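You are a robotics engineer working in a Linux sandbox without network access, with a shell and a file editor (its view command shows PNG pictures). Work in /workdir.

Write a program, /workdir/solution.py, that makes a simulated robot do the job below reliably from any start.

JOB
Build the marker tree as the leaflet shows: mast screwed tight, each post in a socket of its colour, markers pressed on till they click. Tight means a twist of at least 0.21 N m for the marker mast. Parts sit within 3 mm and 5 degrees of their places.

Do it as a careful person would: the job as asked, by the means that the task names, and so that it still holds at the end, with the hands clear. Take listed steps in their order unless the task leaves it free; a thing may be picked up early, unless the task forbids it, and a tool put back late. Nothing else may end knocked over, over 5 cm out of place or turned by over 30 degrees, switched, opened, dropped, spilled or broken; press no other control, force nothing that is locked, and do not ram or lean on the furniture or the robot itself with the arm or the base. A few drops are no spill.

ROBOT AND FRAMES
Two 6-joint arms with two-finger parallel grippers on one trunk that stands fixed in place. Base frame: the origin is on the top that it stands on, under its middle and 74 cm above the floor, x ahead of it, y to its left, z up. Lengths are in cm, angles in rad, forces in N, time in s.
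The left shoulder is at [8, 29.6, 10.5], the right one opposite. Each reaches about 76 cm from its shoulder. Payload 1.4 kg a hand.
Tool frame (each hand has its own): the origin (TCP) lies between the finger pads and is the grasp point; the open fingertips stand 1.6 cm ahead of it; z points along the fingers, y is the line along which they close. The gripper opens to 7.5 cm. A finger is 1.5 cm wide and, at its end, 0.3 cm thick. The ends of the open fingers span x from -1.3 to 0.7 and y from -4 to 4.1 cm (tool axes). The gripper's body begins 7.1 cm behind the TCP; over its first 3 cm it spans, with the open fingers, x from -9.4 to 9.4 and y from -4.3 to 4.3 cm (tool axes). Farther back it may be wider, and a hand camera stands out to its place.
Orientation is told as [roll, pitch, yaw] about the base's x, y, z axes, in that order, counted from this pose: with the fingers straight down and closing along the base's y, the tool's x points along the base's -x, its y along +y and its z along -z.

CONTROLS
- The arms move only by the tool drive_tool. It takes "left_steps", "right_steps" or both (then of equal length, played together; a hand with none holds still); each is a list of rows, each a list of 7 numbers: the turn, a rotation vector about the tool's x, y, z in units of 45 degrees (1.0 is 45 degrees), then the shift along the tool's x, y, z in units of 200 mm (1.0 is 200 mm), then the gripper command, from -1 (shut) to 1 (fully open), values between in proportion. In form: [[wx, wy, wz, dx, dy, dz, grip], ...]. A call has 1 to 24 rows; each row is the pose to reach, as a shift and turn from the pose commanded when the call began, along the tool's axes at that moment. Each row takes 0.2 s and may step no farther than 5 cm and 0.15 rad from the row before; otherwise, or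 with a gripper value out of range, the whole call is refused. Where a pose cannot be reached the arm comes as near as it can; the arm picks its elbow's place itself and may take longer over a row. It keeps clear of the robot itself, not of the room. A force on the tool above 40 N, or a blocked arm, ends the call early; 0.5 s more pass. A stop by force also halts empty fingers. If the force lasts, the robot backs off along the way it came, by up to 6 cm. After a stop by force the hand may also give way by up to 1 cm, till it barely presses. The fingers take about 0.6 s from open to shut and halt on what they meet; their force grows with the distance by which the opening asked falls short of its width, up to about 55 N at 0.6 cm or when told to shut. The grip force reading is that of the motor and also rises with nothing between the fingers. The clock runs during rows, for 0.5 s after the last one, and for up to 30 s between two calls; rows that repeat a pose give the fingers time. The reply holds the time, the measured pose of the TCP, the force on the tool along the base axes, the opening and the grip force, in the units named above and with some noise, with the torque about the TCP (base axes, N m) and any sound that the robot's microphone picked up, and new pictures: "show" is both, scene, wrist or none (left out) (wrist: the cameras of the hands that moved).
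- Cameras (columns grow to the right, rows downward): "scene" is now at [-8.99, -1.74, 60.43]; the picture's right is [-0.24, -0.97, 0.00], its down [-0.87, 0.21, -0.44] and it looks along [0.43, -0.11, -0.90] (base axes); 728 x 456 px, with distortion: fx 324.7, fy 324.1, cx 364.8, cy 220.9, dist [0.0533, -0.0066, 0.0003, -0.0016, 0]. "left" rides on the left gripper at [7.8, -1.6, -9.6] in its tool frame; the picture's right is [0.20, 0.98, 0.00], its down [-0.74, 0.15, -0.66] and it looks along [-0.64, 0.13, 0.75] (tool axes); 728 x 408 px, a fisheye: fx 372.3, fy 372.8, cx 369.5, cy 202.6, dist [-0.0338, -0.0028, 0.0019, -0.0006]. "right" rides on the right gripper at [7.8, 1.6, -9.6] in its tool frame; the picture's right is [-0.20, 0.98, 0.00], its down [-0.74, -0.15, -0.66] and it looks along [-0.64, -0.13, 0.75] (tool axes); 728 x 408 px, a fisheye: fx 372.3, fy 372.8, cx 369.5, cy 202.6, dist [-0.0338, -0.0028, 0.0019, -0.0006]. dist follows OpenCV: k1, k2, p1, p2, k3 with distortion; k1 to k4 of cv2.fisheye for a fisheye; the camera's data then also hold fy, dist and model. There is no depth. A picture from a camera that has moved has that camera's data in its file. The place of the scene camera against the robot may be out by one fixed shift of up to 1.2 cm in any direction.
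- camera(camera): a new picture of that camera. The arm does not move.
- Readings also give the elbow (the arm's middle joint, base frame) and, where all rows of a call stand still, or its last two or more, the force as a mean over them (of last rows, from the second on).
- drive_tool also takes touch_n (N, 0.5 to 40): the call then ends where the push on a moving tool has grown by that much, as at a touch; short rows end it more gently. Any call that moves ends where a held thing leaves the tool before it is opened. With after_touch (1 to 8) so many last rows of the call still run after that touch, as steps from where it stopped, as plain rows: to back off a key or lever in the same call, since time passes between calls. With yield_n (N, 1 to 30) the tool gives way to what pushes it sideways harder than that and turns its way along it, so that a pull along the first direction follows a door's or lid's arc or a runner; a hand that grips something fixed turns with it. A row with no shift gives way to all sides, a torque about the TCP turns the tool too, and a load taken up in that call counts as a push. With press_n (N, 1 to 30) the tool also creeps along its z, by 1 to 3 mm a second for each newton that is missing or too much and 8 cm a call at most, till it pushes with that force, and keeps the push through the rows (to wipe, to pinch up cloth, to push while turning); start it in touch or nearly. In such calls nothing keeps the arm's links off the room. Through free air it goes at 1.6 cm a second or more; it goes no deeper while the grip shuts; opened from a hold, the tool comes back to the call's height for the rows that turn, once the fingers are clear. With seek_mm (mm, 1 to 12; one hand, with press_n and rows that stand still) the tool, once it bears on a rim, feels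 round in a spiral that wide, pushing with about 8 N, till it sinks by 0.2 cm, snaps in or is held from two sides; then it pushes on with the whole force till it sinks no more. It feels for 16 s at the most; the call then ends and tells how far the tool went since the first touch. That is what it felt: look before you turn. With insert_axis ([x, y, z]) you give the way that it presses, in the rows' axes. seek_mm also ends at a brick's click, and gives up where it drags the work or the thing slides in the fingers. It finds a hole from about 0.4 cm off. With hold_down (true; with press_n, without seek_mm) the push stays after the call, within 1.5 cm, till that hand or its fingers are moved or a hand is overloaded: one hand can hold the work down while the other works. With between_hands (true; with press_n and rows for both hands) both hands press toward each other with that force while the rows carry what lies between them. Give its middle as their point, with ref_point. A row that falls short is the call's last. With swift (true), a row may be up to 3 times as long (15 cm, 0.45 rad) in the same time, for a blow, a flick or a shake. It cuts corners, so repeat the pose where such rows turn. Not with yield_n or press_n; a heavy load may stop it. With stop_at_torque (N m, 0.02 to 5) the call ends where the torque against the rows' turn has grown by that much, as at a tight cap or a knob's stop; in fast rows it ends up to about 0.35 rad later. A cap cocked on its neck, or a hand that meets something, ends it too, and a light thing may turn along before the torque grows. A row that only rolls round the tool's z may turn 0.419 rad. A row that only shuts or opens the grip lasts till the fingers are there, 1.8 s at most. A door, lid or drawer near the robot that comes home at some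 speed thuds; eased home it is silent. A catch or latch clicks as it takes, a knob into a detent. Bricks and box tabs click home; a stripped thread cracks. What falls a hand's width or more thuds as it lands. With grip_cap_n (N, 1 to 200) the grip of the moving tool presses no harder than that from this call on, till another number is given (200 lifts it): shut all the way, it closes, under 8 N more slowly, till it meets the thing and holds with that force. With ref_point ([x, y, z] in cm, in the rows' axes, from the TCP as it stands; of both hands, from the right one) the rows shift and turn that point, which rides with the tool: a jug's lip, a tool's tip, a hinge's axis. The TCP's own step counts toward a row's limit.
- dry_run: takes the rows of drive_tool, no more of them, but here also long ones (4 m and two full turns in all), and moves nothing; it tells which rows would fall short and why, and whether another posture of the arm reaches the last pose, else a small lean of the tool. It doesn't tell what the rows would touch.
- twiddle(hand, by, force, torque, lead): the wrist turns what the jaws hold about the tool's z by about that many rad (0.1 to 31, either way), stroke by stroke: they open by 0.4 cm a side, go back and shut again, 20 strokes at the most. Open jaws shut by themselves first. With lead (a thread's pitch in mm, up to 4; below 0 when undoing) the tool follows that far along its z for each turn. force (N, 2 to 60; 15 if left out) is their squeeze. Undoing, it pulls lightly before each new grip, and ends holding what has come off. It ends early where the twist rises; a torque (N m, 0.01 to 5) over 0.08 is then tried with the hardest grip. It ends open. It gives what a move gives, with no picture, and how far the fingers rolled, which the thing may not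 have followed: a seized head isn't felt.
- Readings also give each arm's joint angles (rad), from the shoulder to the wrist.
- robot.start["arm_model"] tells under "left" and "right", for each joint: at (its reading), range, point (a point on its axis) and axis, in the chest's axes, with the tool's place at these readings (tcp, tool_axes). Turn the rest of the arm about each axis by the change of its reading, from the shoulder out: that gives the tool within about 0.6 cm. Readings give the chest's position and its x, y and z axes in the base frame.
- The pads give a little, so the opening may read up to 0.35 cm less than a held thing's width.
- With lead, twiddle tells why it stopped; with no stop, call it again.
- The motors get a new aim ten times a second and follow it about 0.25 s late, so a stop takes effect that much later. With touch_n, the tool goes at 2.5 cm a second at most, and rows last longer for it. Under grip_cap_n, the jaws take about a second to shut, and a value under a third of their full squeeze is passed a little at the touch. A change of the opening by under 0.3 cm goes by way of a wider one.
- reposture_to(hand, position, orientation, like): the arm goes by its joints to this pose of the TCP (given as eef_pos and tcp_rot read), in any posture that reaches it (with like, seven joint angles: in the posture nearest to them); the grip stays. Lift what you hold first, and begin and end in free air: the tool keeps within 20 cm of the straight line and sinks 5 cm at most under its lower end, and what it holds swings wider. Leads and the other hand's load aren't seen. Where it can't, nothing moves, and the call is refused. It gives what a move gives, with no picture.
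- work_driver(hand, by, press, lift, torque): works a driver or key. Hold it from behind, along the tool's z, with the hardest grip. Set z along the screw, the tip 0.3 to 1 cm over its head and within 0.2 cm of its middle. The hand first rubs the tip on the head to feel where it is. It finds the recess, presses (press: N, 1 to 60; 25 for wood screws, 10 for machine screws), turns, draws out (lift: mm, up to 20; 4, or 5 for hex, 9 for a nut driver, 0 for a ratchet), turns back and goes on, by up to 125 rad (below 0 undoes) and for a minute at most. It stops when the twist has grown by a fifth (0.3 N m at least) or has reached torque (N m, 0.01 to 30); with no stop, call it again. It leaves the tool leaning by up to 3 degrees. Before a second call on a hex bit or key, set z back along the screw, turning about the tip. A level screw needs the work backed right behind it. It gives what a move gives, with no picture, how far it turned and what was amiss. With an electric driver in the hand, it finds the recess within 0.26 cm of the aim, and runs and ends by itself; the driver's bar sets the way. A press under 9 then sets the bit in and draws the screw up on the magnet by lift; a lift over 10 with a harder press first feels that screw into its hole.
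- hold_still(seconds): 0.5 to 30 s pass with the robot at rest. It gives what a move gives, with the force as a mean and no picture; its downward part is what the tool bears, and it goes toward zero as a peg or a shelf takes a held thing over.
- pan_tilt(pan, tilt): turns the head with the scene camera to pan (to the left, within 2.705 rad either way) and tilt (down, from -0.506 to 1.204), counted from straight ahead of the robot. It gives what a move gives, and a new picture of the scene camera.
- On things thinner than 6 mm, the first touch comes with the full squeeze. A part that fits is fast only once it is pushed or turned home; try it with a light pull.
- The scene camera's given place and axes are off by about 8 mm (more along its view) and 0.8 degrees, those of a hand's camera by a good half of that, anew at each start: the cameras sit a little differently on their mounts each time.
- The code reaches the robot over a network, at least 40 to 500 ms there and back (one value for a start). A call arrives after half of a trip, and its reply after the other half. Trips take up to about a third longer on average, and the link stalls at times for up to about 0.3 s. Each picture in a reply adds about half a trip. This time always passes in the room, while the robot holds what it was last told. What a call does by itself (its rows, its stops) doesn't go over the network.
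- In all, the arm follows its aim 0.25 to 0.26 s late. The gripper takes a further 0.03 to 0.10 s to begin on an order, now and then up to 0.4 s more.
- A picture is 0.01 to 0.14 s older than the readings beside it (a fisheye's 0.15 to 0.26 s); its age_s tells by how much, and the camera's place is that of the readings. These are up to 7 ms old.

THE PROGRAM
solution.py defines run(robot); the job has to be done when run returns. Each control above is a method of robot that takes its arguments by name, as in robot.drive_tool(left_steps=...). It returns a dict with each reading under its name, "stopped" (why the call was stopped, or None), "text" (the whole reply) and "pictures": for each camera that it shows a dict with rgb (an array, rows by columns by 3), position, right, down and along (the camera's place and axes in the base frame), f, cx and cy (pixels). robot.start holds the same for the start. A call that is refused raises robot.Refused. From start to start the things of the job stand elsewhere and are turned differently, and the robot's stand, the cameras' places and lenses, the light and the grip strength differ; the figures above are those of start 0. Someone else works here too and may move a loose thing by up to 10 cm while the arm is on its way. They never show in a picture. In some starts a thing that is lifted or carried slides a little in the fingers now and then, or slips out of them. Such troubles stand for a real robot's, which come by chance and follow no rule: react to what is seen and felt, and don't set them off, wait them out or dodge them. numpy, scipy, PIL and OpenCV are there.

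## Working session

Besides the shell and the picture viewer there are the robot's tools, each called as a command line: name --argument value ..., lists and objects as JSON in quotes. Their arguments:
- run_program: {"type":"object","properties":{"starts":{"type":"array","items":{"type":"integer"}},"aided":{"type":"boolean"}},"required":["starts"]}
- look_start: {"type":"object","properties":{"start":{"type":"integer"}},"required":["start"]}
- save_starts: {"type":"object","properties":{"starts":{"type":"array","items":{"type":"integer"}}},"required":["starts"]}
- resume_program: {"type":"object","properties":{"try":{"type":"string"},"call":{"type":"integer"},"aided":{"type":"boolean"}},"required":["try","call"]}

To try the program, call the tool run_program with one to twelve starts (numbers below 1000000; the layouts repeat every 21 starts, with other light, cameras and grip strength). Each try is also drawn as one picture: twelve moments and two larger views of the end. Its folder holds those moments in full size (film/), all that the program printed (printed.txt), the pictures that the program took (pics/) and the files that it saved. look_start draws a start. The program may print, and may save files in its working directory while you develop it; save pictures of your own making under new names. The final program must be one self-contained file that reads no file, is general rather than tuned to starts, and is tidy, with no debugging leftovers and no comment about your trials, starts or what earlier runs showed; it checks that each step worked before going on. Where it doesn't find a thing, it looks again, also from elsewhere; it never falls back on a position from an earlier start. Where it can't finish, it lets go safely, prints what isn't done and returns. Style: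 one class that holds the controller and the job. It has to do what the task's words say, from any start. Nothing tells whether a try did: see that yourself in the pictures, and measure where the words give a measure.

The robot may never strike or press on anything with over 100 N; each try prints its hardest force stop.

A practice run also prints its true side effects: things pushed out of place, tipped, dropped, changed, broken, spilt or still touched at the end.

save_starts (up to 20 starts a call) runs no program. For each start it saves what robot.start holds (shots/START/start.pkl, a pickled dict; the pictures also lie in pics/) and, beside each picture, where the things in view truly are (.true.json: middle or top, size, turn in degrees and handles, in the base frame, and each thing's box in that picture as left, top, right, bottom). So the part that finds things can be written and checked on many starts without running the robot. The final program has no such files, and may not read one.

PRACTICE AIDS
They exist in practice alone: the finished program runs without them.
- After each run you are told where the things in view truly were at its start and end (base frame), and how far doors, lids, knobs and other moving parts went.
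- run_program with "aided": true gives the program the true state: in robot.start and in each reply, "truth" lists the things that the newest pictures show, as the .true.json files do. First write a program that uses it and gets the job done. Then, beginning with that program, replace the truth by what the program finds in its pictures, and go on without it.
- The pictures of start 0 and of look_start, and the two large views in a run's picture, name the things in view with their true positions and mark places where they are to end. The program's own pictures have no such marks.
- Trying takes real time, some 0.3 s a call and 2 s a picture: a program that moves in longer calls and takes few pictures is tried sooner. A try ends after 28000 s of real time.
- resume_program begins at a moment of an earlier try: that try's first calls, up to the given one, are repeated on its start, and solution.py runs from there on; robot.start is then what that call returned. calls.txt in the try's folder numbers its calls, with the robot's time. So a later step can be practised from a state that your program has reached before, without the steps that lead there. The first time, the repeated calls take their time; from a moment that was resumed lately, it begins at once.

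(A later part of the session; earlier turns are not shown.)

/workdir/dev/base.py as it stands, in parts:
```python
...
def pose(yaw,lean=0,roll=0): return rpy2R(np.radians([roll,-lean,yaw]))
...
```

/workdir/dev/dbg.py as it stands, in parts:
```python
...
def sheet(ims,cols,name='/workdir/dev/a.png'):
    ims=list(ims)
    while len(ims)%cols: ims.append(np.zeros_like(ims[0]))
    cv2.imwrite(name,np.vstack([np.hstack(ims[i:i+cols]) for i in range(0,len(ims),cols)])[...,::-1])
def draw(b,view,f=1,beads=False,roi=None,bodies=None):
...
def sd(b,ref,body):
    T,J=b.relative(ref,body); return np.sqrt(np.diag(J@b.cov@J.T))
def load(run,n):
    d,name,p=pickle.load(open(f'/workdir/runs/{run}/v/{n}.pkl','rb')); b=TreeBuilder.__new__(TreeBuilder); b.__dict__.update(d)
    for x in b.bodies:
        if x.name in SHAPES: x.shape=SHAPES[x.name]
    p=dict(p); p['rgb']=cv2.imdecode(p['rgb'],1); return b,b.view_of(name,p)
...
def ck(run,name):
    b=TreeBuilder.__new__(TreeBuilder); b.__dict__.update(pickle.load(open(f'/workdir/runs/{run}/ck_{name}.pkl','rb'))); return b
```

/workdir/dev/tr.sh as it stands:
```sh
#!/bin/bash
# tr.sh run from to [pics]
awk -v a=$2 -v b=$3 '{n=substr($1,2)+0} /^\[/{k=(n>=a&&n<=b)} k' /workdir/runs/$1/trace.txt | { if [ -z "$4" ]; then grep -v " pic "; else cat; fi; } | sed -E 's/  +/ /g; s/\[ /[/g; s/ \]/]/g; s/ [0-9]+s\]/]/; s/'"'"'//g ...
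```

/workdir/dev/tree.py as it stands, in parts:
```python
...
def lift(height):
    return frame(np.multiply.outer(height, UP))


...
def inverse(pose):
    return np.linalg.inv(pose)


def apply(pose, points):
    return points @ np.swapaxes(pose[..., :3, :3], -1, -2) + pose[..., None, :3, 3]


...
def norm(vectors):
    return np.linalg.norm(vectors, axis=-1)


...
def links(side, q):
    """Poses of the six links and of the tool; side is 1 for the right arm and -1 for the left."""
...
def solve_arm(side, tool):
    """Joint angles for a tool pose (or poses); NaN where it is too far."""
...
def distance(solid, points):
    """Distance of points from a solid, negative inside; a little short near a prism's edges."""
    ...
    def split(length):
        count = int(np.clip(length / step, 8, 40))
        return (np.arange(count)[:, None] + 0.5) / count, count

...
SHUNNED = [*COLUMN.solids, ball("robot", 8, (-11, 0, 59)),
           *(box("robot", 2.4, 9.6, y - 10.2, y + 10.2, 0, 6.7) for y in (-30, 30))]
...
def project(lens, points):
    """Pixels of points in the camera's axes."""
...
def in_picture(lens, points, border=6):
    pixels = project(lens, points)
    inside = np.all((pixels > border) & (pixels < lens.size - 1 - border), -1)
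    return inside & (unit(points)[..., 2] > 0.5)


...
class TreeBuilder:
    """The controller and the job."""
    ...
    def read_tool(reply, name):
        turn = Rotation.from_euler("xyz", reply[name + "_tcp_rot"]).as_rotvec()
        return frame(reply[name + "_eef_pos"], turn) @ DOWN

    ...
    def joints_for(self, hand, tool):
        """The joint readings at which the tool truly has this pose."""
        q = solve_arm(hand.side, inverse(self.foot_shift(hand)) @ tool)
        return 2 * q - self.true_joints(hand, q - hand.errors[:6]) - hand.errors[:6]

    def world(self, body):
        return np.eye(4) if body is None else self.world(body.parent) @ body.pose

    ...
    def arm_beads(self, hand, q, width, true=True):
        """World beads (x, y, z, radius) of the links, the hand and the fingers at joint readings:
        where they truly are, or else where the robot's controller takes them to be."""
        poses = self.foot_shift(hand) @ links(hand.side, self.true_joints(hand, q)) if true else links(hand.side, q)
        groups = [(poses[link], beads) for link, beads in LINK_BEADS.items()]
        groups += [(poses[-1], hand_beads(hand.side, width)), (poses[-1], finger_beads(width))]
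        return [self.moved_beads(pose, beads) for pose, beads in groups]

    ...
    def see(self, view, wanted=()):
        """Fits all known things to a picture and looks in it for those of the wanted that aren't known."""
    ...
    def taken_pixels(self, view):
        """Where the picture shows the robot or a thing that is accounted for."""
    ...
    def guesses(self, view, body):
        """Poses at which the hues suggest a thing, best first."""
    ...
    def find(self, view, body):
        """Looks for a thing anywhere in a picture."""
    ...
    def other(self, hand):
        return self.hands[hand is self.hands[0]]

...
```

View /workdir/dev/a.png

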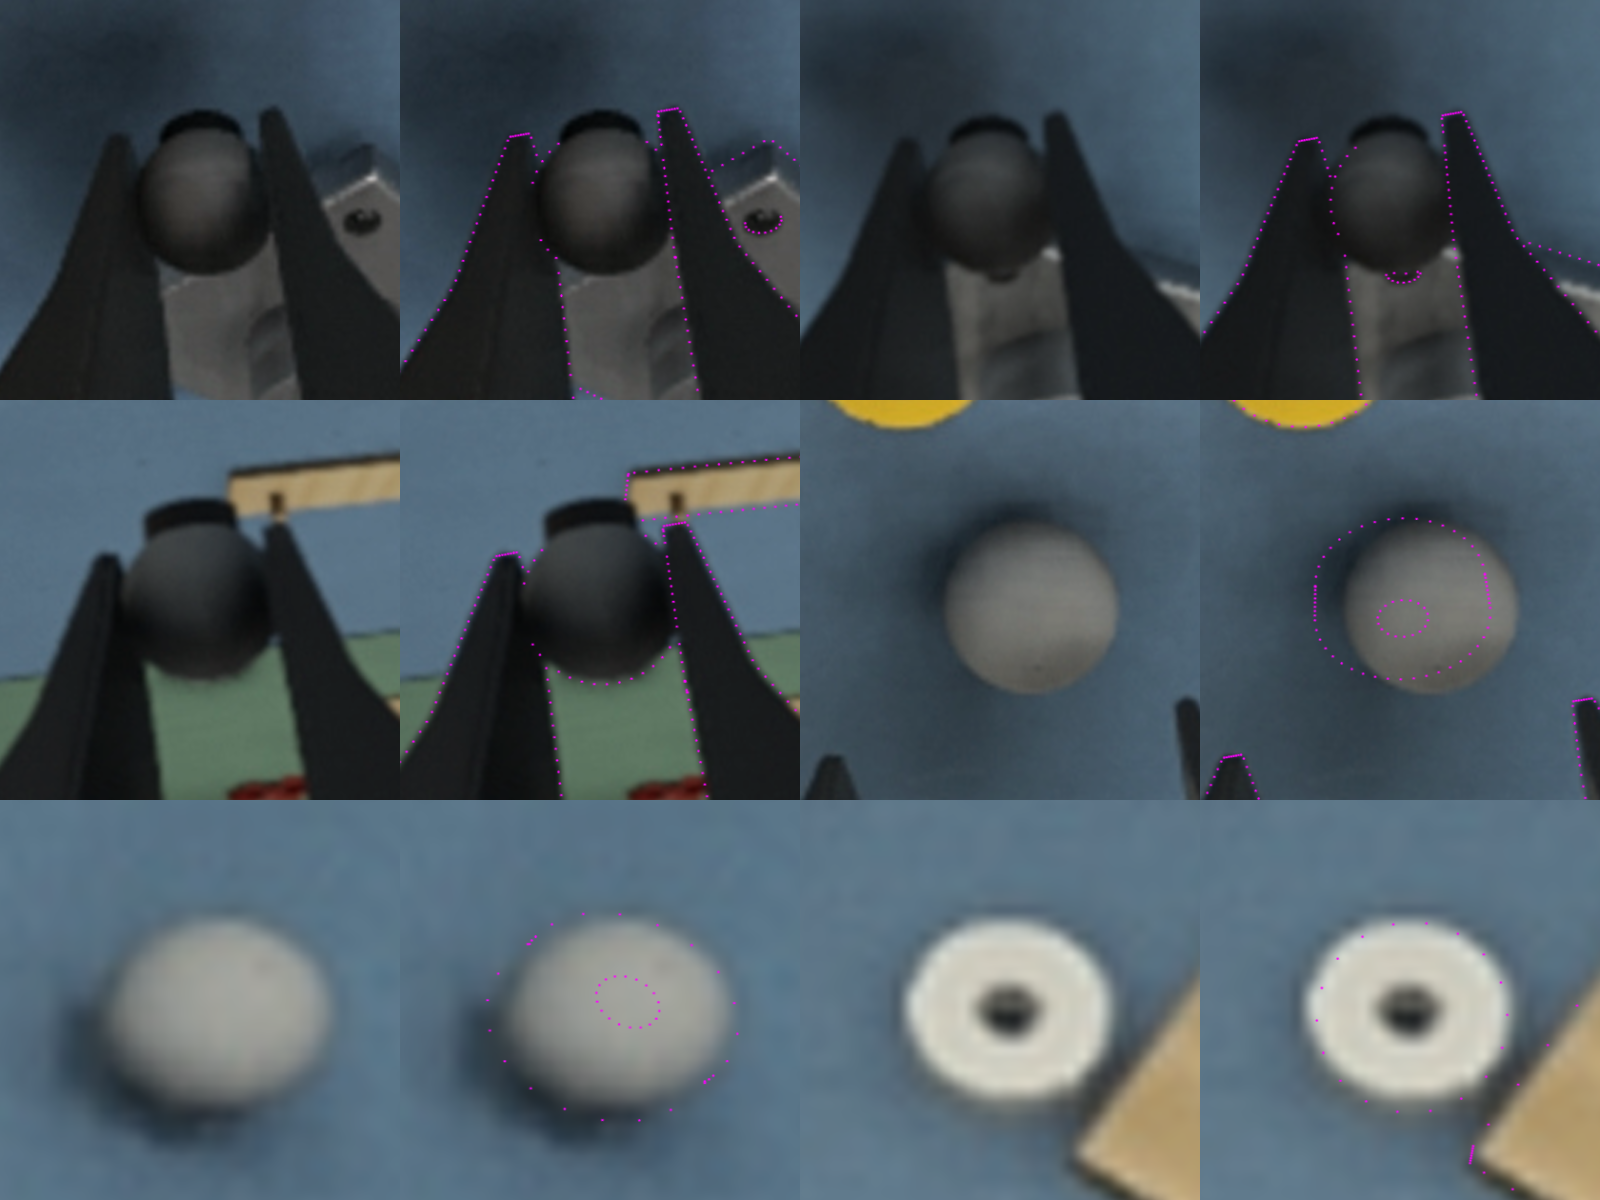

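```bash
cd /workdir/dev; cat > st.py <<'E'
# per-run: descents per part, rim events, MOVED events, thuds, tightening
import sys,re,glob
for d in sorted(sum((glob.glob(f'/workdir/runs/{a}_start*') for a in sys.argv[1:]),[]),key=lambda s:int(s.split('start')[-1])):
    part=None; n={}; ev=[]
    for l in open(d+'/trace.txt'):
        m=re.match(r'\[(\d+) (\d+)s\] ( *)(.*)',l)
        if not m: continue
        t=m[4]
        if t.startswith(('mount','clear_away')): part=t.split()[1]
        if t.startswith('tighten'): part='tight'
        if t.startswith('slide') and '0.006' in t: n[part]=n.get(part,0)+1
        if 'MOVED' in t: ev.append(f'MOVED:{part}@{m[1]}')
        if t.startswith('put_down'): ev.append(f'down:{part}')
        if t.startswith('TEXT') and 'snap' not in t and 'torque grew' not in t: ev.append(f'{part}@{m[1]}:'+re.sub(r'drive_tool|None','',t[5:70]).strip())
        if part=='tight' and t.startswith('-> ') : ev.append(t.split()[1])
    print(d.split('/')[-1],{k:v for k,v in n.items() if v>1},' '.join(ev))
E
python st.py 026
```

```text
026_start0 {} down:sm26 down:mast (1.05,-3.50) 0.48 MOVED:sm27@403
026_start1 {'bp20': 2} down:sm27 spid@56:stopped in row 10 (left hand): the held thing left the (0.15,-1.70) 0.47 MOVED:bp20@315
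026_start3 {} (0.95,-3.60) 0.44
026_start4 {'spid': 2} (0.15,-1.55) 0.67
026_start5 {} 
026_start6 {'spid': 2} MOVED:spid@51 (1.00,-3.55) 0.43
026_start7 {} down:sm25 MOVED:spid@89 (0.15,-1.60) 0.43
026_start8 {} down:sm30 (0.25,-4.20) 0.52 down:sm30
026_start9 {} 
026_start10 {} (1.00,-3.50) 0.43 sm27@426:["left hand out of reach, approached as far as th
026_start16 {'yp24': 2} down:coll down:sm25 mast@141:["right hand out of reach, approached as far as t (0.65,-3.90) 0.49 yp24@301:["right hand out of reach, approached as far as t
026_start20 {} down:sm30 down:mast (0.20,-4.35) 0.45 sm26@489:["left hand out of reach, approached as far as th
```

```bash
cd /workdir/dev; ./tr.sh 026_start16 136 150 | cut -c1-250 | head -24; grep -h "TEXT" ../runs/026_start{16,10,20}/trace.txt | grep -i reach | cut -c1-420;  ./tr.sh 026_start16 296 302 | cut -c1-170; ./tr.sh 026_start10 420 427 | cut -c1-170; ./tr.sh 026_start20 484 490 | cut -c1-170
```

```text
[136] slide {push: 3} miss [-0.03 -0.04 0.08] F [0.2 1. 4.4] w 0.7 off [0.04 -0.01 0.08] tilt 0.2 sd [0.04 0.04 0.05]
[137] held [-0.31 -0.03 6.34] [0.01 0.01 -1.] off [-0. -0.01 0.09] tilt 0.3 sd [0.03 0.04 0.05] E[0.6 0.5 -0.1] t0/0 
[137] screw righ [0.09 -0.21 6.34]
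[137] sweep righ [0.09 -0.21 6.34] 2.20
[137] -> (2.30,-2.10) cpu 0.0
[138] turn 0.00 2.30 True F [3.1 1.7 2.6] T [0.1 -0.04 -0.22] w 0.6 mast z 4.95
[140] turn 2.30 -2.10 True F [-3.1 -0.5 -2.3] T [0.2 -0.17 0.1] w 0.61 mast z 4.95
[141] TEXT drive_tool None ["right hand out of reach, approached as far as the arm can: row 1 (row 1: the arm cant take that pose from this posture; short by 0.0 cm and 0.052 rad)"]
[141] RAISE the right arm stopped short: out of reach
[141] recover
[143] slide miss [0.01 0.02 -0.12] F [-1.7 -0.3 -1.4] w 2.2 
[143] mount mast
[143] plan mast relay 0.6 right z [0.36 0.1 -0.93] x [-0.9 -0.24 -0.37] cpu 0.1
[143] plan mast direct 3.0 right z [0. 0. -1.] x [0.26 -0.97 0.] cpu 0.0
[143] grasp righ mast . [0.19 0.05 6.4]
[144] travel righ [0.68 -0.34 1.96 1.47 1.52 -1.17]
[149] slide miss [-0.04 0.01 0.08] F [2.3 0.5 1.7] w 3.21 
[150] slide {shake: 0.008} miss [-0.07 0.06 -0.05] F [1. 0.3 -0.2] w 3.21 
[141 364s]     TEXT drive_tool None ["right hand out of reach, approached as far as the arm can: row 1 (row 1: the arm can't take that pose from this posture; short by 0.0 cm and 0.052 rad)"]
[301 770s]     TEXT drive_tool None ["right hand out of reach, approached as far as the arm can: row 4 (row 4: the arm would meet the robot's body; short by 0.3 cm and 0.017 rad)"]
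[426 1149s]       TEXT drive_tool None ["left hand out of reach, approached as far as the arm can: row 4 (row 4: the arm would meet the robot's body; short by 0.4 cm and 0.0 rad)"]
[489 1161s]       TEXT drive_tool None ["left hand out of reach, approached as far as the arm can: row 5 (row 5: the arm would meet the robot's body; short by 0.4 cm and 0.017 rad)"]
[296] slide {shake: 0.008} miss [0.06 0.04 -0.05] F [-0.2 0.6 -0.5] w 1.17 off [-0.04 0.07 1.63] tilt 0.2 sd [0.05 0.03 0.03]
[297] slide {shake: 0.008} miss [-0.04 -0.01 0.04] F [-0.7 -0.5 0.] w 1.17 off [0.01 -0.04 1.72] tilt 0.1 sd [0.05 0.04 0.04]
[298] held [0.41 -0.02 3.44] [-0.21 0. -0.98] off [0.05 -0.04 1.7] tilt 0.1 sd [0.05 0.02 0.03] E[0.6 0.5 0.1] t0/0 E[0.6 -0.3 -0.] t0/0
[299] slide {shake: 0.006} miss [-0.02 -0.02 0.04] F [-0.1 0.3 0.2] w 1.17 off [0.03 -0.03 1.07] tilt 0.2 sd [0.05 0.03 0.04]
[300] slide {push: 6.0} miss [-0.11 -0.02 -0.05] F [0.9 -0.8 4.2] w 1.17 off [0.03 -0.11 -0.05] tilt 0.1 sd [0.05 0.04 0.04]
[301] TEXT drive_tool None ["right hand out of reach, approached as far as the arm can: row 4 (row 4: the arm would meet the robots body; short by 0.3 cm and 0.017 rad)"]
[301] RAISE the right arm stopped short: out of reach
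[301] recover
[422] found sm27 [9.8 17.59 0.] 1.00 tilt 0
[422] plan sm27 relay 7.8 right z [-0.21 0.57 -0.8] x [0.27 -0.75 -0.6] cpu 0.1
[422] plan sm27 direct 8.3 right z [-0.21 0.57 -0.8] x [0.27 -0.75 -0.6] cpu 0.2
[422] plan sm27 relay thorough 2.3 left z [0.05 0.28 -0.96] x [-0.37 0.9 0.24] cpu 1.8
[422] plan sm27 direct thorough 2.9 left z [-0.07 0.24 -0.97] x [0.44 0.88 0.18] cpu 2.4
[422] pick sm27 .
[422] grasp left sm27 . [-0.01 -0.19 2.19]
[422] travel left [1.43 -0.14 2.24 1.26 1.5 -0.58]
[426] TEXT drive_tool None ["left hand out of reach, approached as far as the arm can: row 4 (row 4: the arm would meet the robots body; short by 0.4 cm and 0.0 rad)"]
[426] RAISE the left arm stopped short: out of reach
[426] recover
[486] slide miss [-0.05 0.1 0.27] F [-0.9 0.4 0.5] w 3.41 
[487] slide {shake: 0.008} miss [0.04 -0.02 0.13] F [-0.2 -0.1 0.4] w 3.41 
[489] TEXT drive_tool None ["left hand out of reach, approached as far as the arm can: row 5 (row 5: the arm would meet the robots body; short by 0.4 cm and 0.017 rad)"]
[489] RAISE the left arm stopped short: out of reach
[489] recover
```

```bash
cd /workdir/dev; sed -n '299,302p' ../runs/026_start16/calls.txt | cut -c1-300; for a in "16 298" "10 426" "20 488"; do set -- $a; ./tr.sh 026_start$1 $(($2-3)) $2 1 | grep " pic " | cut -c1-40; done; grep -l dry_run x*.py; cat x9.py | head -60
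```

```text
299 766.4 s drive_tool
300 768.5 s drive_tool
301 770.0 s drive_tool
302 770.9 s reposture_to
[295] pic 75 right yp24:69 fing:89 base:
[298] pic 76 right yp24:81 fing:90 base:
[425] pic 113 left fing:87 base:39 rack:
[485] pic 125 left fing:87 rack:78 sm26:
[488] pic 126 left fing:91 rack:81 sm26:
x12.py
x2.py
def run(robot):
    d=Dev(robot)
    try:
        d.survey()
    except Exception: d.say(_tb.format_exc()); print(_tb.format_exc()[-300:])
    d.checkpoint('survey'); print(d.compare(), 'pics',d.npic,'cpu',round(_tm.process_time()))
```

```bash
cd /workdir/dev; cat x12.py | head -50; cat > t17.py <<'E'
from dbg import *
def report(b,h,q,w):
    sh,up,*outer=b.arm_beads(h,q[None],w,true=False); names=['fore','wrist','hand','finger']
    for nm,B in zip(names,outer):
        B=B[0]
        for k,s in enumerate(SHUNNED):
            g=distance(s,B[:,:3])-B[:,3]; i=g.argmin()
            if g[i]<2: print('  ',nm,'solid',k,f'gap {g[i]:.2f}',B[i])
        if nm in('hand','finger'):
            I=np.vstack([sh[0],up[0]]); g=cdist(B[:,:3],I[:,:3])-B[:,3:]-I[:,3]; i,j=np.unravel_index(g.argmin(),g.shape)
            if g.min()<2: print('  ',nm,'own',j,f'gap {g.min():.2f}',B[i])
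    o=b.other(h); I=np.vstack([x[0] for x in b.arm_beads(o,o.q[None],o.width,true=False)]); B=np.vstack([x[0] for x in outer]); print('   other arm',(cdist(B[:,:3],I[:,:3])-B[:,3:]-I[:,3]).min().round(1))
for run,n,dz,al in (('026_start16',76,-3.2,0),('026_start10',113,0,3.3),('026_start20',126,0,.5)):
    b,v=load(run,n); h=v.camera.parent; T=lift(dz)@b.world(h)@lift(al); q=b.joints_for(h,T); print(run,T[:3,3],links(h.side,q)[-1][:3,3],q); report(b,h,q,h.width)
E
OMP_NUM_THREADS=1 python t17.py
```

```text
def run(robot):
    d=restore(robot,'/workdir/runs/023_start2/ck_coll.pkl'); R=np.random.default_rng(0); out=[]
    try:
        for h in d.hands:
            d.park(d.other(h)); d.travel(h,d.folded(h,h.side*0.7)); w=h.width
            Q=R.uniform([1.0,-1.2,0.5,-1.4,0.5,-2],[3.0,1.2,3,1.5,2.6,2],(8000,6)); Q=Q[joint_room(Q)>.05]
            Q=Q[links(h.side,Q)[-1][:,2,3]>3]; Q=Q[links(h.side,Q)[-1][:,2,2]<0.1]
            G=lambda Q: d.own_gaps(h,Q,w).min(1)
            g=G(Q); free=Q[g>6]; bad=Q[(g<0)&(g>-3)]; print(len(free),len(bad)); n=0
            for qb in bad:
                for qf in free[np.argsort(d.span(free,qb))[:12]]:
                    way=np.linspace(h.command,qf,21)
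                    if G(way).min()>4 and joint_room(way).min()>.02: break
                else: continue
                fine=np.linspace(qf,qb,60); k=np.argmax(G(fine)<5.5)
                rows=np.vstack([way[4::4],np.linspace(fine[k],qb,19)])
                st=twist(inverse(links(h.side,h.command)[-1])@links(h.side,rows)[-1]); st=np.hstack([st[:,3:]/(np.pi/4),st[:,:3]/20,np.full((24,1),w/3.75-1)])
                try: o=robot.dry_run(**{h.name+'_steps':st.tolist()})
                except robot.Refused as e: o=dict(text='REFUSED '+str(e))
                out.append((h.side,w,rows,d.other(h).q,o['text'])); n+=1
                if n>=220: break
    except Exception: _tb.print_exc()
    _pk.dump(out,open('dry.pkl','wb'))
026_start16 [ 15.971 -25.887   4.848] [ 16.321 -24.465   5.27 ] [ 0.381 -0.703  2.55   1.144  1.721  1.052]
   hand own 0 gap 0.12 [ 13.824 -26.587  12.528   1.8  ]
   finger own 0 gap 1.27 [ 14.493 -25.75   10.031   1.046]
   other arm 39.4
026_start10 [10.262 17.133  3.428] [ 8.989 17.078  3.553] [ 1.44  -0.128  2.356  1.116  1.505 -0.567]
   hand own 1 gap 1.03 [11.953 23.506 15.273  2.4  ]
   finger solid 5 gap 1.10 [ 7.456 18.682  2.444  0.02 ]
   other arm 25.8
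026_start20 [ -0.49  -19.055   2.256] [  0.046 -18.794   2.487] [1.681 0.597 1.482 0.61  1.733 0.837]
   hand solid 4 gap 1.59 [  2.552 -16.695  10.086   1.8  ]
   finger solid 4 gap 0.95 [  3.261 -18.395   4.384   0.454]
   other arm 1.2
```

```bash
cd /workdir/dev; cat > t18.py <<'E'
from dbg import *
ims=[]
run='026_start9'; b0,_=load(run,21); P=np.array([10.1,26.8,.5])
c=[]
for n in range(22,110):
    d,name,p=pickle.load(open(f'/workdir/runs/{run}/v/{n}.pkl','rb'))
    b=TreeBuilder.__new__(TreeBuilder); b.__dict__.update(d); cam=b.cameras[name]
    x=apply(inverse(b.world(cam)),P)
    if in_picture(cam.lens,x,30)[0]: c.append((norm(x)[0],n,name))
c.sort(); print(len(c),c[:12])
for _,n,name in c[:6]+[x for x in c if x[2]=='scene'][:2]:
    b,v=load(run,n); b.see(v); x=apply(inverse(b.world(v.camera)),P); u=project(v.lens,x)[0]; h=int(min(8*370/norm(x)[0],120))
    X=int(np.clip(u[0]-h,0,728-2*h)); Y=int(np.clip(u[1]-h,0,v.lens.size[1]-2*h))
    im=v.image.clip(0,255).astype(np.uint8).copy(); t=b.taken_pixels(v).astype(np.uint8); e=cv2.morphologyEx(t,cv2.MORPH_GRADIENT,np.ones((2,2)))>0; im[e]=(255,0,255)
    ims.append(cv2.resize(im[Y:Y+2*h,X:X+2*h],(380,380),interpolation=cv2.INTER_CUBIC))
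    b.decoys=[]; print(n,name,[g[:2,3] for g in b.guesses(v,b.collar)],b.find(v,b.collar))
sheet(ims,4)
E
rm -f a.png; OMP_NUM_THREADS=1 python t18.py
```

```text
36 [(np.float64(32.501454054369994), 38, 'left'), (np.float64(34.44455452401169), 66, 'left'), (np.float64(34.86109559959879), 70, 'left'), (np.float64(35.061122568841995), 92, 'left'), (np.float64(37.229768216047454), 30, 'left'), (np.float64(38.09649378987865), 96, 'left'), (np.float64(39.976736927901285), 26, 'left'), (np.float64(40.4995255518589), 107, 'left'), (np.float64(41.12982315508428), 25, 'left'), (np.float64(44.913632555405655), 28, 'left'), (np.float64(48.81573621284575), 24, 'right'), (np.float64(62.46096230899709), 103, 'right')]
38 left [array([ 36.847, -18.684]), array([ 46.284, -51.749]), array([ 40.276, -50.057]), array([ 40.459, -39.833]), array([ 44.485, -11.038]), array([ 27.488, -13.362]), array([ 57.412, -66.14 ]), array([ 44.926, -32.447])] False
66 left [array([ 29.919, -43.866]), array([ 29.504, -60.328]), array([ 25.092, -56.587]), array([ 29.781, -34.89 ]), array([ 29.684, -39.451]), array([ 44.561, -10.424]), array([ 30.009, -47.101]), array([ 35.079, -18.795])] False
70 left [array([ 44.501, -10.631]), array([ 34.998, -23.788]), array([ 36.215, -18.404]), array([61.56 , -9.768]), array([21.839, 13.356]), array([27.086, 11.85 ]), array([ 27.731, -14.126])] False
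92 left [array([28.377, 18.841]), array([ 29.566, -40.086]), array([ 29.731, -42.814]), array([ 29.744, -46.599]), array([ 44.605, -10.72 ]), array([ 34.719, -18.837]), array([ 45.835, -51.637]), array([61.141, -9.778])] False
30 left [] False
96 left [array([5.125, 5.219]), array([ 23.814, -25.147]), array([ 35.346, -23.971]), array([ 1.538, 40.557]), array([ 36.337, -16.817]), array([ 45.339, -50.907]), array([ 44.774, -44.899]), array([ 44.199, -10.884])] False
73 scene [array([ 39.982, -39.324]), array([30.01 , 19.441]), array([30.26 , 13.124]), array([ 36.002, -15.856]), array([ 44.378, -10.958]), array([ 23.221, -22.628]), array([ 31.046, -39.867]), array([ 31.122, -34.35 ])] False
85 scene [array([ 44.324, -10.726]), array([29.722, 19.398]), array([30.175, 15.653]), array([ 36.606, -31.257]), array([ 39.766, -39.333]), array([21.96, 15.42]), array([ 31.594, -34.922]), array([ 48.292, -10.451])] False
```

View /workdir/dev/a.png

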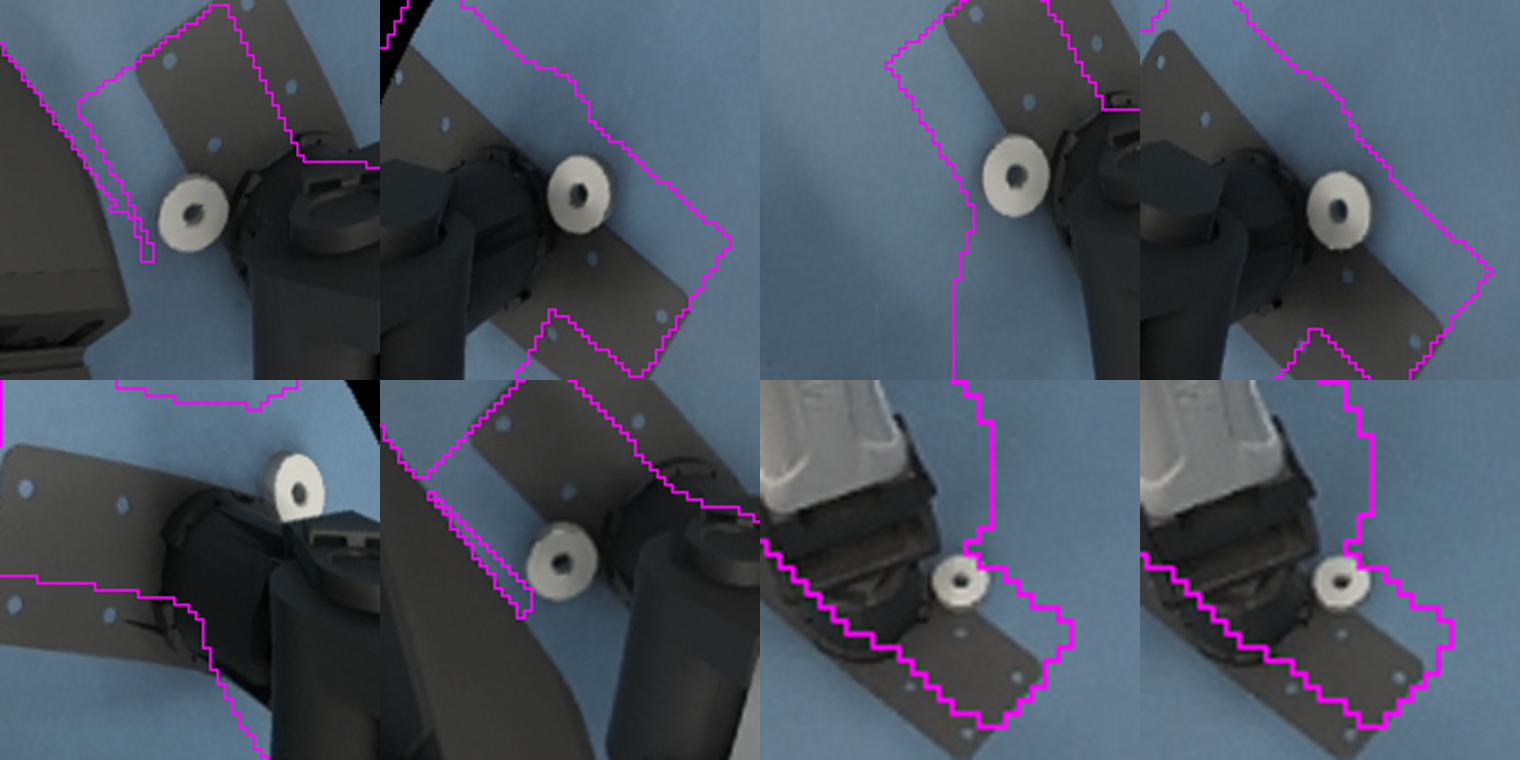

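```bash
cd /workdir/dev; cat > t19.py <<'E'
from dbg import *
import glob
base={0:(31.3,-21.7),1:(26.75,-7.5),3:(27.75,18.2),4:(21.8,-2.5),5:(26.8,-17.5),6:(26.8,12.5),7:(26.8,-7.5),8:(26.8,12.5),9:(26.8,-17.5),10:(26.8,12.5),16:(21.8,-22.5),20:(27.75,18.2)}
np.set_printoptions(precision=2)
for s,xy in base.items():
    for name in ('survey','lm18'):
        try: b=ck(f'026_start{s}',name)
        except: continue
        g=b.world(b.base)[:2,3]-xy
        print(s,name,'gauge',g,'col',b.stand.pose[:2,3]-g,*[f'| {(h.parent.pose[:3,3]-h.home[:3,3]-[*g,0])} e {h.errors[:4]*57.3} sd {sd(b,b.base,h.parent)[:2]}' for h in b.hands])
E
OMP_NUM_THREADS=1 python t19.py
```

```text
0 survey gauge [-0.44 -0.43] col [0.1 0.6] | [ 0.96 -0.24 -0.12] e [-0.38  0.4   0.48  2.18] sd [0.21 0.15] | [ 1.17  0.12 -0.15] e [-0.35 -0.12  0.76  2.18] sd [0.08 0.1 ]
0 lm18 gauge [-0.54 -0.43] col [0.19 0.7 ] | [ 1.19 -0.18 -0.35] e [-0.21  0.44 -0.17  2.77] sd [0.09 0.08] | [ 1.3   0.19 -0.39] e [-0.21  0.07  0.33  2.76] sd [0.02 0.03]
1 survey gauge [-0.44  0.19] col [ 0.31 -0.  ] | [ 1.58  0.2  -0.48] e [-0.6   0.81  0.04  3.84] sd [0.13 0.1 ] | [-0.33  0.22 -0.2 ] e [ 1.07  0.25  0.29 -1.69] sd [0.08 0.1 ]
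1 lm18 gauge [-0.48  0.08] col [ 0.37 -0.05] | [ 1.58  0.18 -0.33] e [-0.73  0.49  0.41  3.49] sd [0.07 0.04] | [-0.25  0.23 -0.14] e [ 0.98  0.18  0.63 -1.73] sd [0.02 0.02]
3 survey gauge [0.34 0.66] col [-0.24 -0.52] | [ 0.26 -0.72 -0.29] e [-0.41  0.6   0.1   0.46] sd [0.06 0.09] | [-1.06 -0.41 -0.18] e [-0.1   0.12 -0.61 -3.58] sd [0.16 0.11]
3 lm18 gauge [0.36 0.34] col [-0.27 -0.43] | [ 0.22 -0.6  -0.12] e [-0.18  0.63  0.28  0.23] sd [0.02 0.03] | [-1.07 -0.25  0.05] e [-0.04  0.   -0.28 -3.79] sd [0.06 0.06]
4 survey gauge [-0.33  0.49] col [ 0.29 -0.55] | [ 0.82 -0.17 -0.32] e [0.24 0.06 0.4  1.67] sd [0.12 0.08] | [ 0.03 -0.17 -0.25] e [ 0.15  0.89 -0.08 -1.23] sd [0.19 0.13]
4 lm18 gauge [-0.37  0.48] col [ 0.36 -0.57] | [ 0.88 -0.2  -0.16] e [0.45 0.27 0.56 1.58] sd [0.04 0.03] | [-0.14 -0.09 -0.02] e [-0.08  0.78  0.41 -1.5 ] sd [0.03 0.02]
5 survey gauge [0.76 0.2 ] col [-0.66  0.21] | [ 0.45 -0.13 -0.08] e [-0.17  0.42  0.72  0.43] sd [0.21 0.14] | [ 1.01 -0.07 -0.22] e [-0.04  0.47  0.66  1.1 ] sd [0.06 0.08]
6 survey gauge [-0.5  -0.23] col [-0.41  0.44] | [ 2.6   0.3  -0.37] e [-0.21 -0.16  0.77  5.6 ] sd [0.08 0.08] | [ 1.2  -0.02 -0.44] e [ 0.26  0.08 -0.1   2.63] sd [0.16 0.13]
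6 lm18 gauge [-0.18 -0.45] col [-0.51  0.58] | [ 2.61  0.29 -0.49] e [-0.25  0.05  0.24  5.8 ] sd [0.02 0.02] | [ 0.98  0.18 -0.48] e [-0.05 -0.08 -0.13  2.87] sd [0.05 0.03]
7 survey gauge [0.24 0.56] col [-0.04 -0.72] | [-0.41 -0.2  -0.07] e [ 0.03  0.39  0.01 -0.65] sd [0.12 0.08] | [-0.77 -0.14  0.02] e [-0.17  0.76 -0.33 -1.94] sd [0.09 0.07]
7 lm18 gauge [0.25 0.54] col [ 0.03 -0.66] | [-0.35 -0.17 -0.21] e [ 0.24  0.58 -0.41 -0.32] sd [0.06 0.04] | [-0.69 -0.11 -0.03] e [-0.06  0.62 -0.19 -1.75] sd [0.03 0.03]
8 survey gauge [ 0.87 -0.21] col [-0.63  0.4 ] | [-1.36  0.06 -0.01] e [ 0.47  0.24  0.   -3.95] sd [0.08 0.09] | [-0.25  0.07 -0.01] e [-1.17  0.05  0.88 -0.43] sd [0.24 0.17]
8 lm18 gauge [ 0.91 -0.44] col [-0.65  0.57] | [-1.31  0.18  0.07] e [ 0.59  0.22  0.33 -4.09] sd [0.03 0.03] | [-0.17 -0.   -0.26] e [-0.94  0.93  0.27 -0.2 ] sd [0.06 0.03]
9 survey gauge [ 0.15 -0.57] col [-0.2   0.28] | [ 1.96  0.33 -0.46] e [-0.25  0.27  0.47  6.2 ] sd [0.2  0.11] | [-1.51 -0.05  0.23] e [-0.18  0.28  0.08 -3.92] sd [0.08 0.09]
10 survey gauge [ 0.08 -0.43] col [-0.38  0.59] | [ 1.   -0.07 -0.31] e [0.16 0.91 0.24 1.5 ] sd [0.1  0.11] | [ 0.82  0.04 -0.44] e [-0.78  0.4   0.35  1.39] sd [0.24 0.19]
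10 lm18 gauge [ 0.25 -0.52] col [-0.44  0.57] | [ 0.96 -0.11 -0.3 ] e [ 0.24  0.78 -0.14  1.78] sd [0.02 0.03] | [ 0.69 -0.15 -0.32] e [-0.66  0.31  0.02  1.68] sd [0.06 0.03]
16 survey gauge [-0.59 -0.45] col [0.18 0.64] | [ 0.7   0.36 -0.25] e [-0.38  0.89  0.12  0.62] sd [0.19 0.16] | [ 1.64 -0.07 -0.23] e [0.65 0.95 0.83 2.54] sd [0.04 0.06]
16 lm18 gauge [-0.59 -0.52] col [0.19 0.64] | [ 0.67  0.33 -0.26] e [-0.39  0.91  0.17  0.62] sd [0.13 0.15] | [ 1.56 -0.05 -0.44] e [0.72 0.96 0.14 3.19] sd [0.01 0.02]
20 survey gauge [0.02 0.34] col [ 0.25 -0.25] | [-0.41 -0.12  0.03] e [ 0.42  0.29  0.49 -1.84] sd [0.07 0.08] | [ 1.07  0.15 -0.38] e [-0.68  0.42  0.8   2.49] sd [0.18 0.17]
20 lm18 gauge [0.12 0.3 ] col [ 0.22 -0.3 ] | [-0.54 -0.12 -0.09] e [ 0.41  0.35  0.04 -1.47] sd [0.02 0.03] | [ 1.19 -0.02 -0.5 ] e [-0.52  0.34  0.07  3.11] sd [0.07 0.06]
```

```bash
cd /workdir/dev; ls ../shots | tr '\n' ' '; cat > t20.py <<'E'
from dbg import *
for s in (6,8,9):
    S=pickle.load(open(f'/workdir/shots/{s}/start.pkl','rb'))
    for n,side in (('left',-1),('right',1)):
        q=solve_arm(side,TreeBuilder.read_tool(S,n)); J=np.array(S[n+'_joint angles'] if n+'_joint angles' in S else S[[k for k in S if k.startswith(n+'_joint')][0]])
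        print(s,n,S[n+'_eef_pos'],q-J[[0,1,3,4,5,6]],'axis1 point',S['arm_model'][n]['joints'][0]['point'] if 'joints' in S['arm_model'][n] else list(S['arm_model'][n])[:5], 'elbow',np.array(S[n+'_elbow'])-links(side,q)[2][:3,3])
E
OMP_NUM_THREADS=1 python t20.py
```

```text
0 1 10 11 12 13 14 15 16 17 18 19 2 20 3 4 5 6 7 8 9 6 left [39.88, 29.64, 10.18] [ 0.    -0.001 -0.     0.    -0.    -0.002] axis1 point ['at', 'range', 'point', 'axis', 'slides'] elbow [-0.255  0.169  0.142]
6 right [39.87, -29.65, 11.82] [-0.    -0.001  0.     0.    -0.    -0.   ] axis1 point ['at', 'range', 'point', 'axis', 'slides'] elbow [ 0.183 -0.055 -0.102]
8 left [39.56, 29.64, 11.73] [ 0.    -0.001  0.     0.001  0.002  0.   ] axis1 point ['at', 'range', 'point', 'axis', 'slides'] elbow [-0.084  0.357 -0.144]
8 right [39.81, -29.59, 11.9] [-0.    -0.     0.     0.001 -0.    -0.   ] axis1 point ['at', 'range', 'point', 'axis', 'slides'] elbow [ 0.112  0.187 -0.282]
9 left [39.9, 29.55, 10.18] [ 0.001  0.     0.001 -0.002 -0.    -0.001] axis1 point ['at', 'range', 'point', 'axis', 'slides'] elbow [ 0.292 -0.1   -0.011]
9 right [16.08, -54.2, 12.49] [0.001 0.    0.001 0.    0.    0.002] axis1 point ['at', 'range', 'point', 'axis', 'slides'] elbow [0.006 0.143 0.188]
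```

```bash
cd /workdir/dev; for a in "6 396 406" "6 424 430" "3 320 328" "3 383 390" "10 388 400" "10 428 436"; do set -- $a; echo "== $a"; ./tr.sh 026_start$1 $2 $3 1 | grep -v "slide\|plan\|recover" | sed -E 's/(rp|bp|yp)[0-9]+:[0-9]+ ?//g' | cut -c1-150; done
```

```text
== 6 396 406
[396] confirm sm29
[397] pic 97 left fing:95 base:32 rack:86 spid:95 mast:98 coll:93 lm18:79 sm26:99 sm29:99 sm30:99
[397] CHECKPOINT sm29 call 397
[397] mount sm25
[397] pick sm25 .
[397] grasp left sm25 . [0.37 0.1 1.9]
[397] travel left [0.63 0.61 1.23 1. 1.49 -0.48]
[399] pic 98 left fing:90 rack:92 sm25:99 sm27:99 sm30:92
[402] pic 99 left fing:90 rack:86 sm25:9 sm27:0 sm30:13
[402] RAISE the small marker isnt between the fingers
[403] mount sm25
[403] pick sm25 .
[403] grasp left sm25 . [-0.19 0.33 1.9]
[403] travel left [0.65 0.68 1.11 1.2 1.79 1.35]
[406] pic 100 left fing:96 base:5 spid:96 mast:64 coll:69 lm18:90 sm25:95
== 6 424 430
[424] pic 105 left fing:94 base:89 rack:90 spid:98 mast:93 sm25:66 sm26:94 sm27:99 sm30:92
[424] CHECKPOINT sm25 call 424
[424] mount sm28
[424] pick sm28 .
[424] grasp left sm28 . [0.56 -0. 1.93]
[424] travel left [1.37 0.56 1.32 0.77 1.47 -0.31]
[427] pic 106 left fing:84 rack:86 sm28:0 sm30:92
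[427] found sm28 [17.26 -25.89 -0.] 1.00 tilt 0
[427] RAISE the small marker isnt where it was
[427] mount sm28
[427] pick sm28 .
[427] grasp righ sm28 . [0.19 -0.33 1.9]
[428] travel left [-1.2 -0.14 1.64 1.39 1.57 -0.]
== 3 320 328
[320] pic 80 left fing:93 base:43 spid:97 mast:90 coll:97 lm18:99
[320] CHECKPOINT bp23 call 320
[320] mount sm28
[320] pick sm28 .
[320] grasp left sm28 . [-0.38 0. 1.9]
[321] travel left [0.81 -0.07 2.12 0.88 1.48 -0.18]
[324] pic 81 left fing:94 base:45 rack:93 spid:98 mast:86 coll:99 sm26:91 sm29:0
[324] found sm28 [11.94 5.82 0.5] 1.00 tilt 0
[324] RAISE the small marker isnt where it was
[325] mount sm28
[325] pick sm28 .
[325] grasp righ sm28 . [-0.14 -0.54 1.93]
[326] travel left [-1.2 -0.14 1.64 1.39 1.57 -0.]
[328] travel righ [1.39 0.09 1.96 0.76 1.63 0.15]
== 3 383 390
[383] confirm sm27
[384] pic 94 left fing:95 base:88 spid:98 mast:91 coll:69 lm18:86 sm27:95
[384] CHECKPOINT sm27 call 384
[384] mount sm29
[384] pick sm29 .
[384] grasp left sm29 . [-0.27 -0.27 1.9]
[384] travel left [1.23 -0.21 2.21 0.93 1.59 0.36]
[386] pic 95 left fing:96 base:30 rack:82 spid:98 mast:83 coll:91 sm26:99 sm28:79 sm29:0
[386] found sm29 [24.53 10.19 -0.] 0.93 tilt 0
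[386] RAISE the small marker isnt where it was
[386] mount sm29
[386] pick sm29 .
[386] grasp righ sm29 . [0.82 -0.22 1.87]
[386] travel left [-1.2 -0.14 1.64 1.39 1.57 -0.]
[388] travel righ [0.93 0.33 1.78 0.68 1.09 -0.77]
== 10 388 400
[388] travel righ [1.41 0.35 1.75 0.42 1.29 -0.41]
[391] pic 101 right fing:94 base:61 spid:95 lm18:97 sm28:0
[391] RAISE the small marker isnt where it was
[391] mount sm27
[391] search (sm27)
[391] travel righ [-1.2 -0.14 1.64 1.39 1.57 -0.]
[394] pic 102 scene base:99 rack:88 spid:91 mast:91 sm25:99 sm26:99 sm28:99 sm29:99 sm30:84
[394] found sm27 [9.77 17.61 0.] 1.00 tilt 0
[394] pick sm27 .
[394] grasp righ sm27 . [-0.86 -0.49 1.81]
[394] travel righ [1.37 0.28 1.92 0.22 1.2 -0.42]
[397] pic 103 right fing:94 base:60 spid:92 lm18:67 sm28:0
[397] RAISE the small marker isnt where it was
[397] mount sm27
[397] search (sm27)
[397] travel righ [-1.2 -0.14 1.64 1.39 1.57 -0.]
[400] pic 104 scene base:84 rack:98 spid:92 mast:91 sm25:99 sm26:99 sm28:99 sm29:99 sm30:84
[400] travel righ [1.35 -0.29 1.82 1.07 2.01 -0.35]
== 10 428 436
[428] mount sm27
[428] pick sm27 .
[428] grasp righ sm27 . [-0.43 -0.83 1.99]
[428] travel left [-1.2 -0.14 1.64 1.39 1.57 -0.]
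[430] travel righ [1.33 0.5 1.51 0.68 1.08 -0.6]
[433] pic 114 right fing:80 base:43 spid:92 lm18:93 sm28:0
[433] RAISE the small marker isnt where it was
[433] mount sm27
[433] search (sm27)
[433] travel righ [-1.2 -0.14 1.64 1.39 1.57 -0.]
[436] pic 115 scene base:88 rack:90 spid:90 mast:89 sm25:99 sm26:99 sm28:99 sm29:99 sm30:99
[436] found sm27 [9.88 17.64 0.] 1.00 tilt 0
[436] pick sm27 .
[436] grasp left sm27 . [0.17 -0.28 2.31]
[436] travel left [1.52 -0.06 2.2 1.27 1.71 0.3]
```

```bash
cd /workdir/dev; rm -f a.png; cat > v4.py <<'E'
# v4.py run:n ... overlay before (left) and after (right) see
from dbg import *
ims=[]
for a in sys.argv[1:]:
    run,n=a.split(':'); b,v=load(run,n); ims.append(cv2.resize(draw(b,v,2),(728,408),interpolation=cv2.INTER_AREA)); b.see(v); ims.append(cv2.resize(draw(b,v,2),(728,408),interpolation=cv2.INTER_AREA))
    print(a,{b.bodies[i].name+str(i):int(s*99) for i,s in v.scores.items()})
sheet(ims,2)
E
OMP_NUM_THREADS=1 python v4.py 026_start6:99 026_start6:106 026_start3:81 026_start3:95
```

```text
026_start6:99 {'fingers5': 90, 'rack12': 87, 'small marker25': 9, 'small marker27': 0, 'small marker30': 12}
026_start6:106 {'fingers5': 84, 'rack12': 83, 'small marker28': 0, 'small marker30': 92}
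026_start3:81 {'fingers5': 94, 'base11': 40, 'rack12': 92, 'spider15': 98, 'mast17': 84, 'collar16': 99, 'red post19': 84, 'blue post20': 89, 'yellow post21': 87, 'yellow post24': 85, 'small marker26': 91, 'small marker29': 0}
026_start3:95 {'fingers5': 96, 'base11': 27, 'rack12': 81, 'spider15': 98, 'mast17': 79, 'collar16': 95, 'red post19': 86, 'blue post20': 94, 'yellow post21': 86, 'yellow post24': 90, 'small marker26': 99, 'small marker28': 79, 'small marker29': 0}
```

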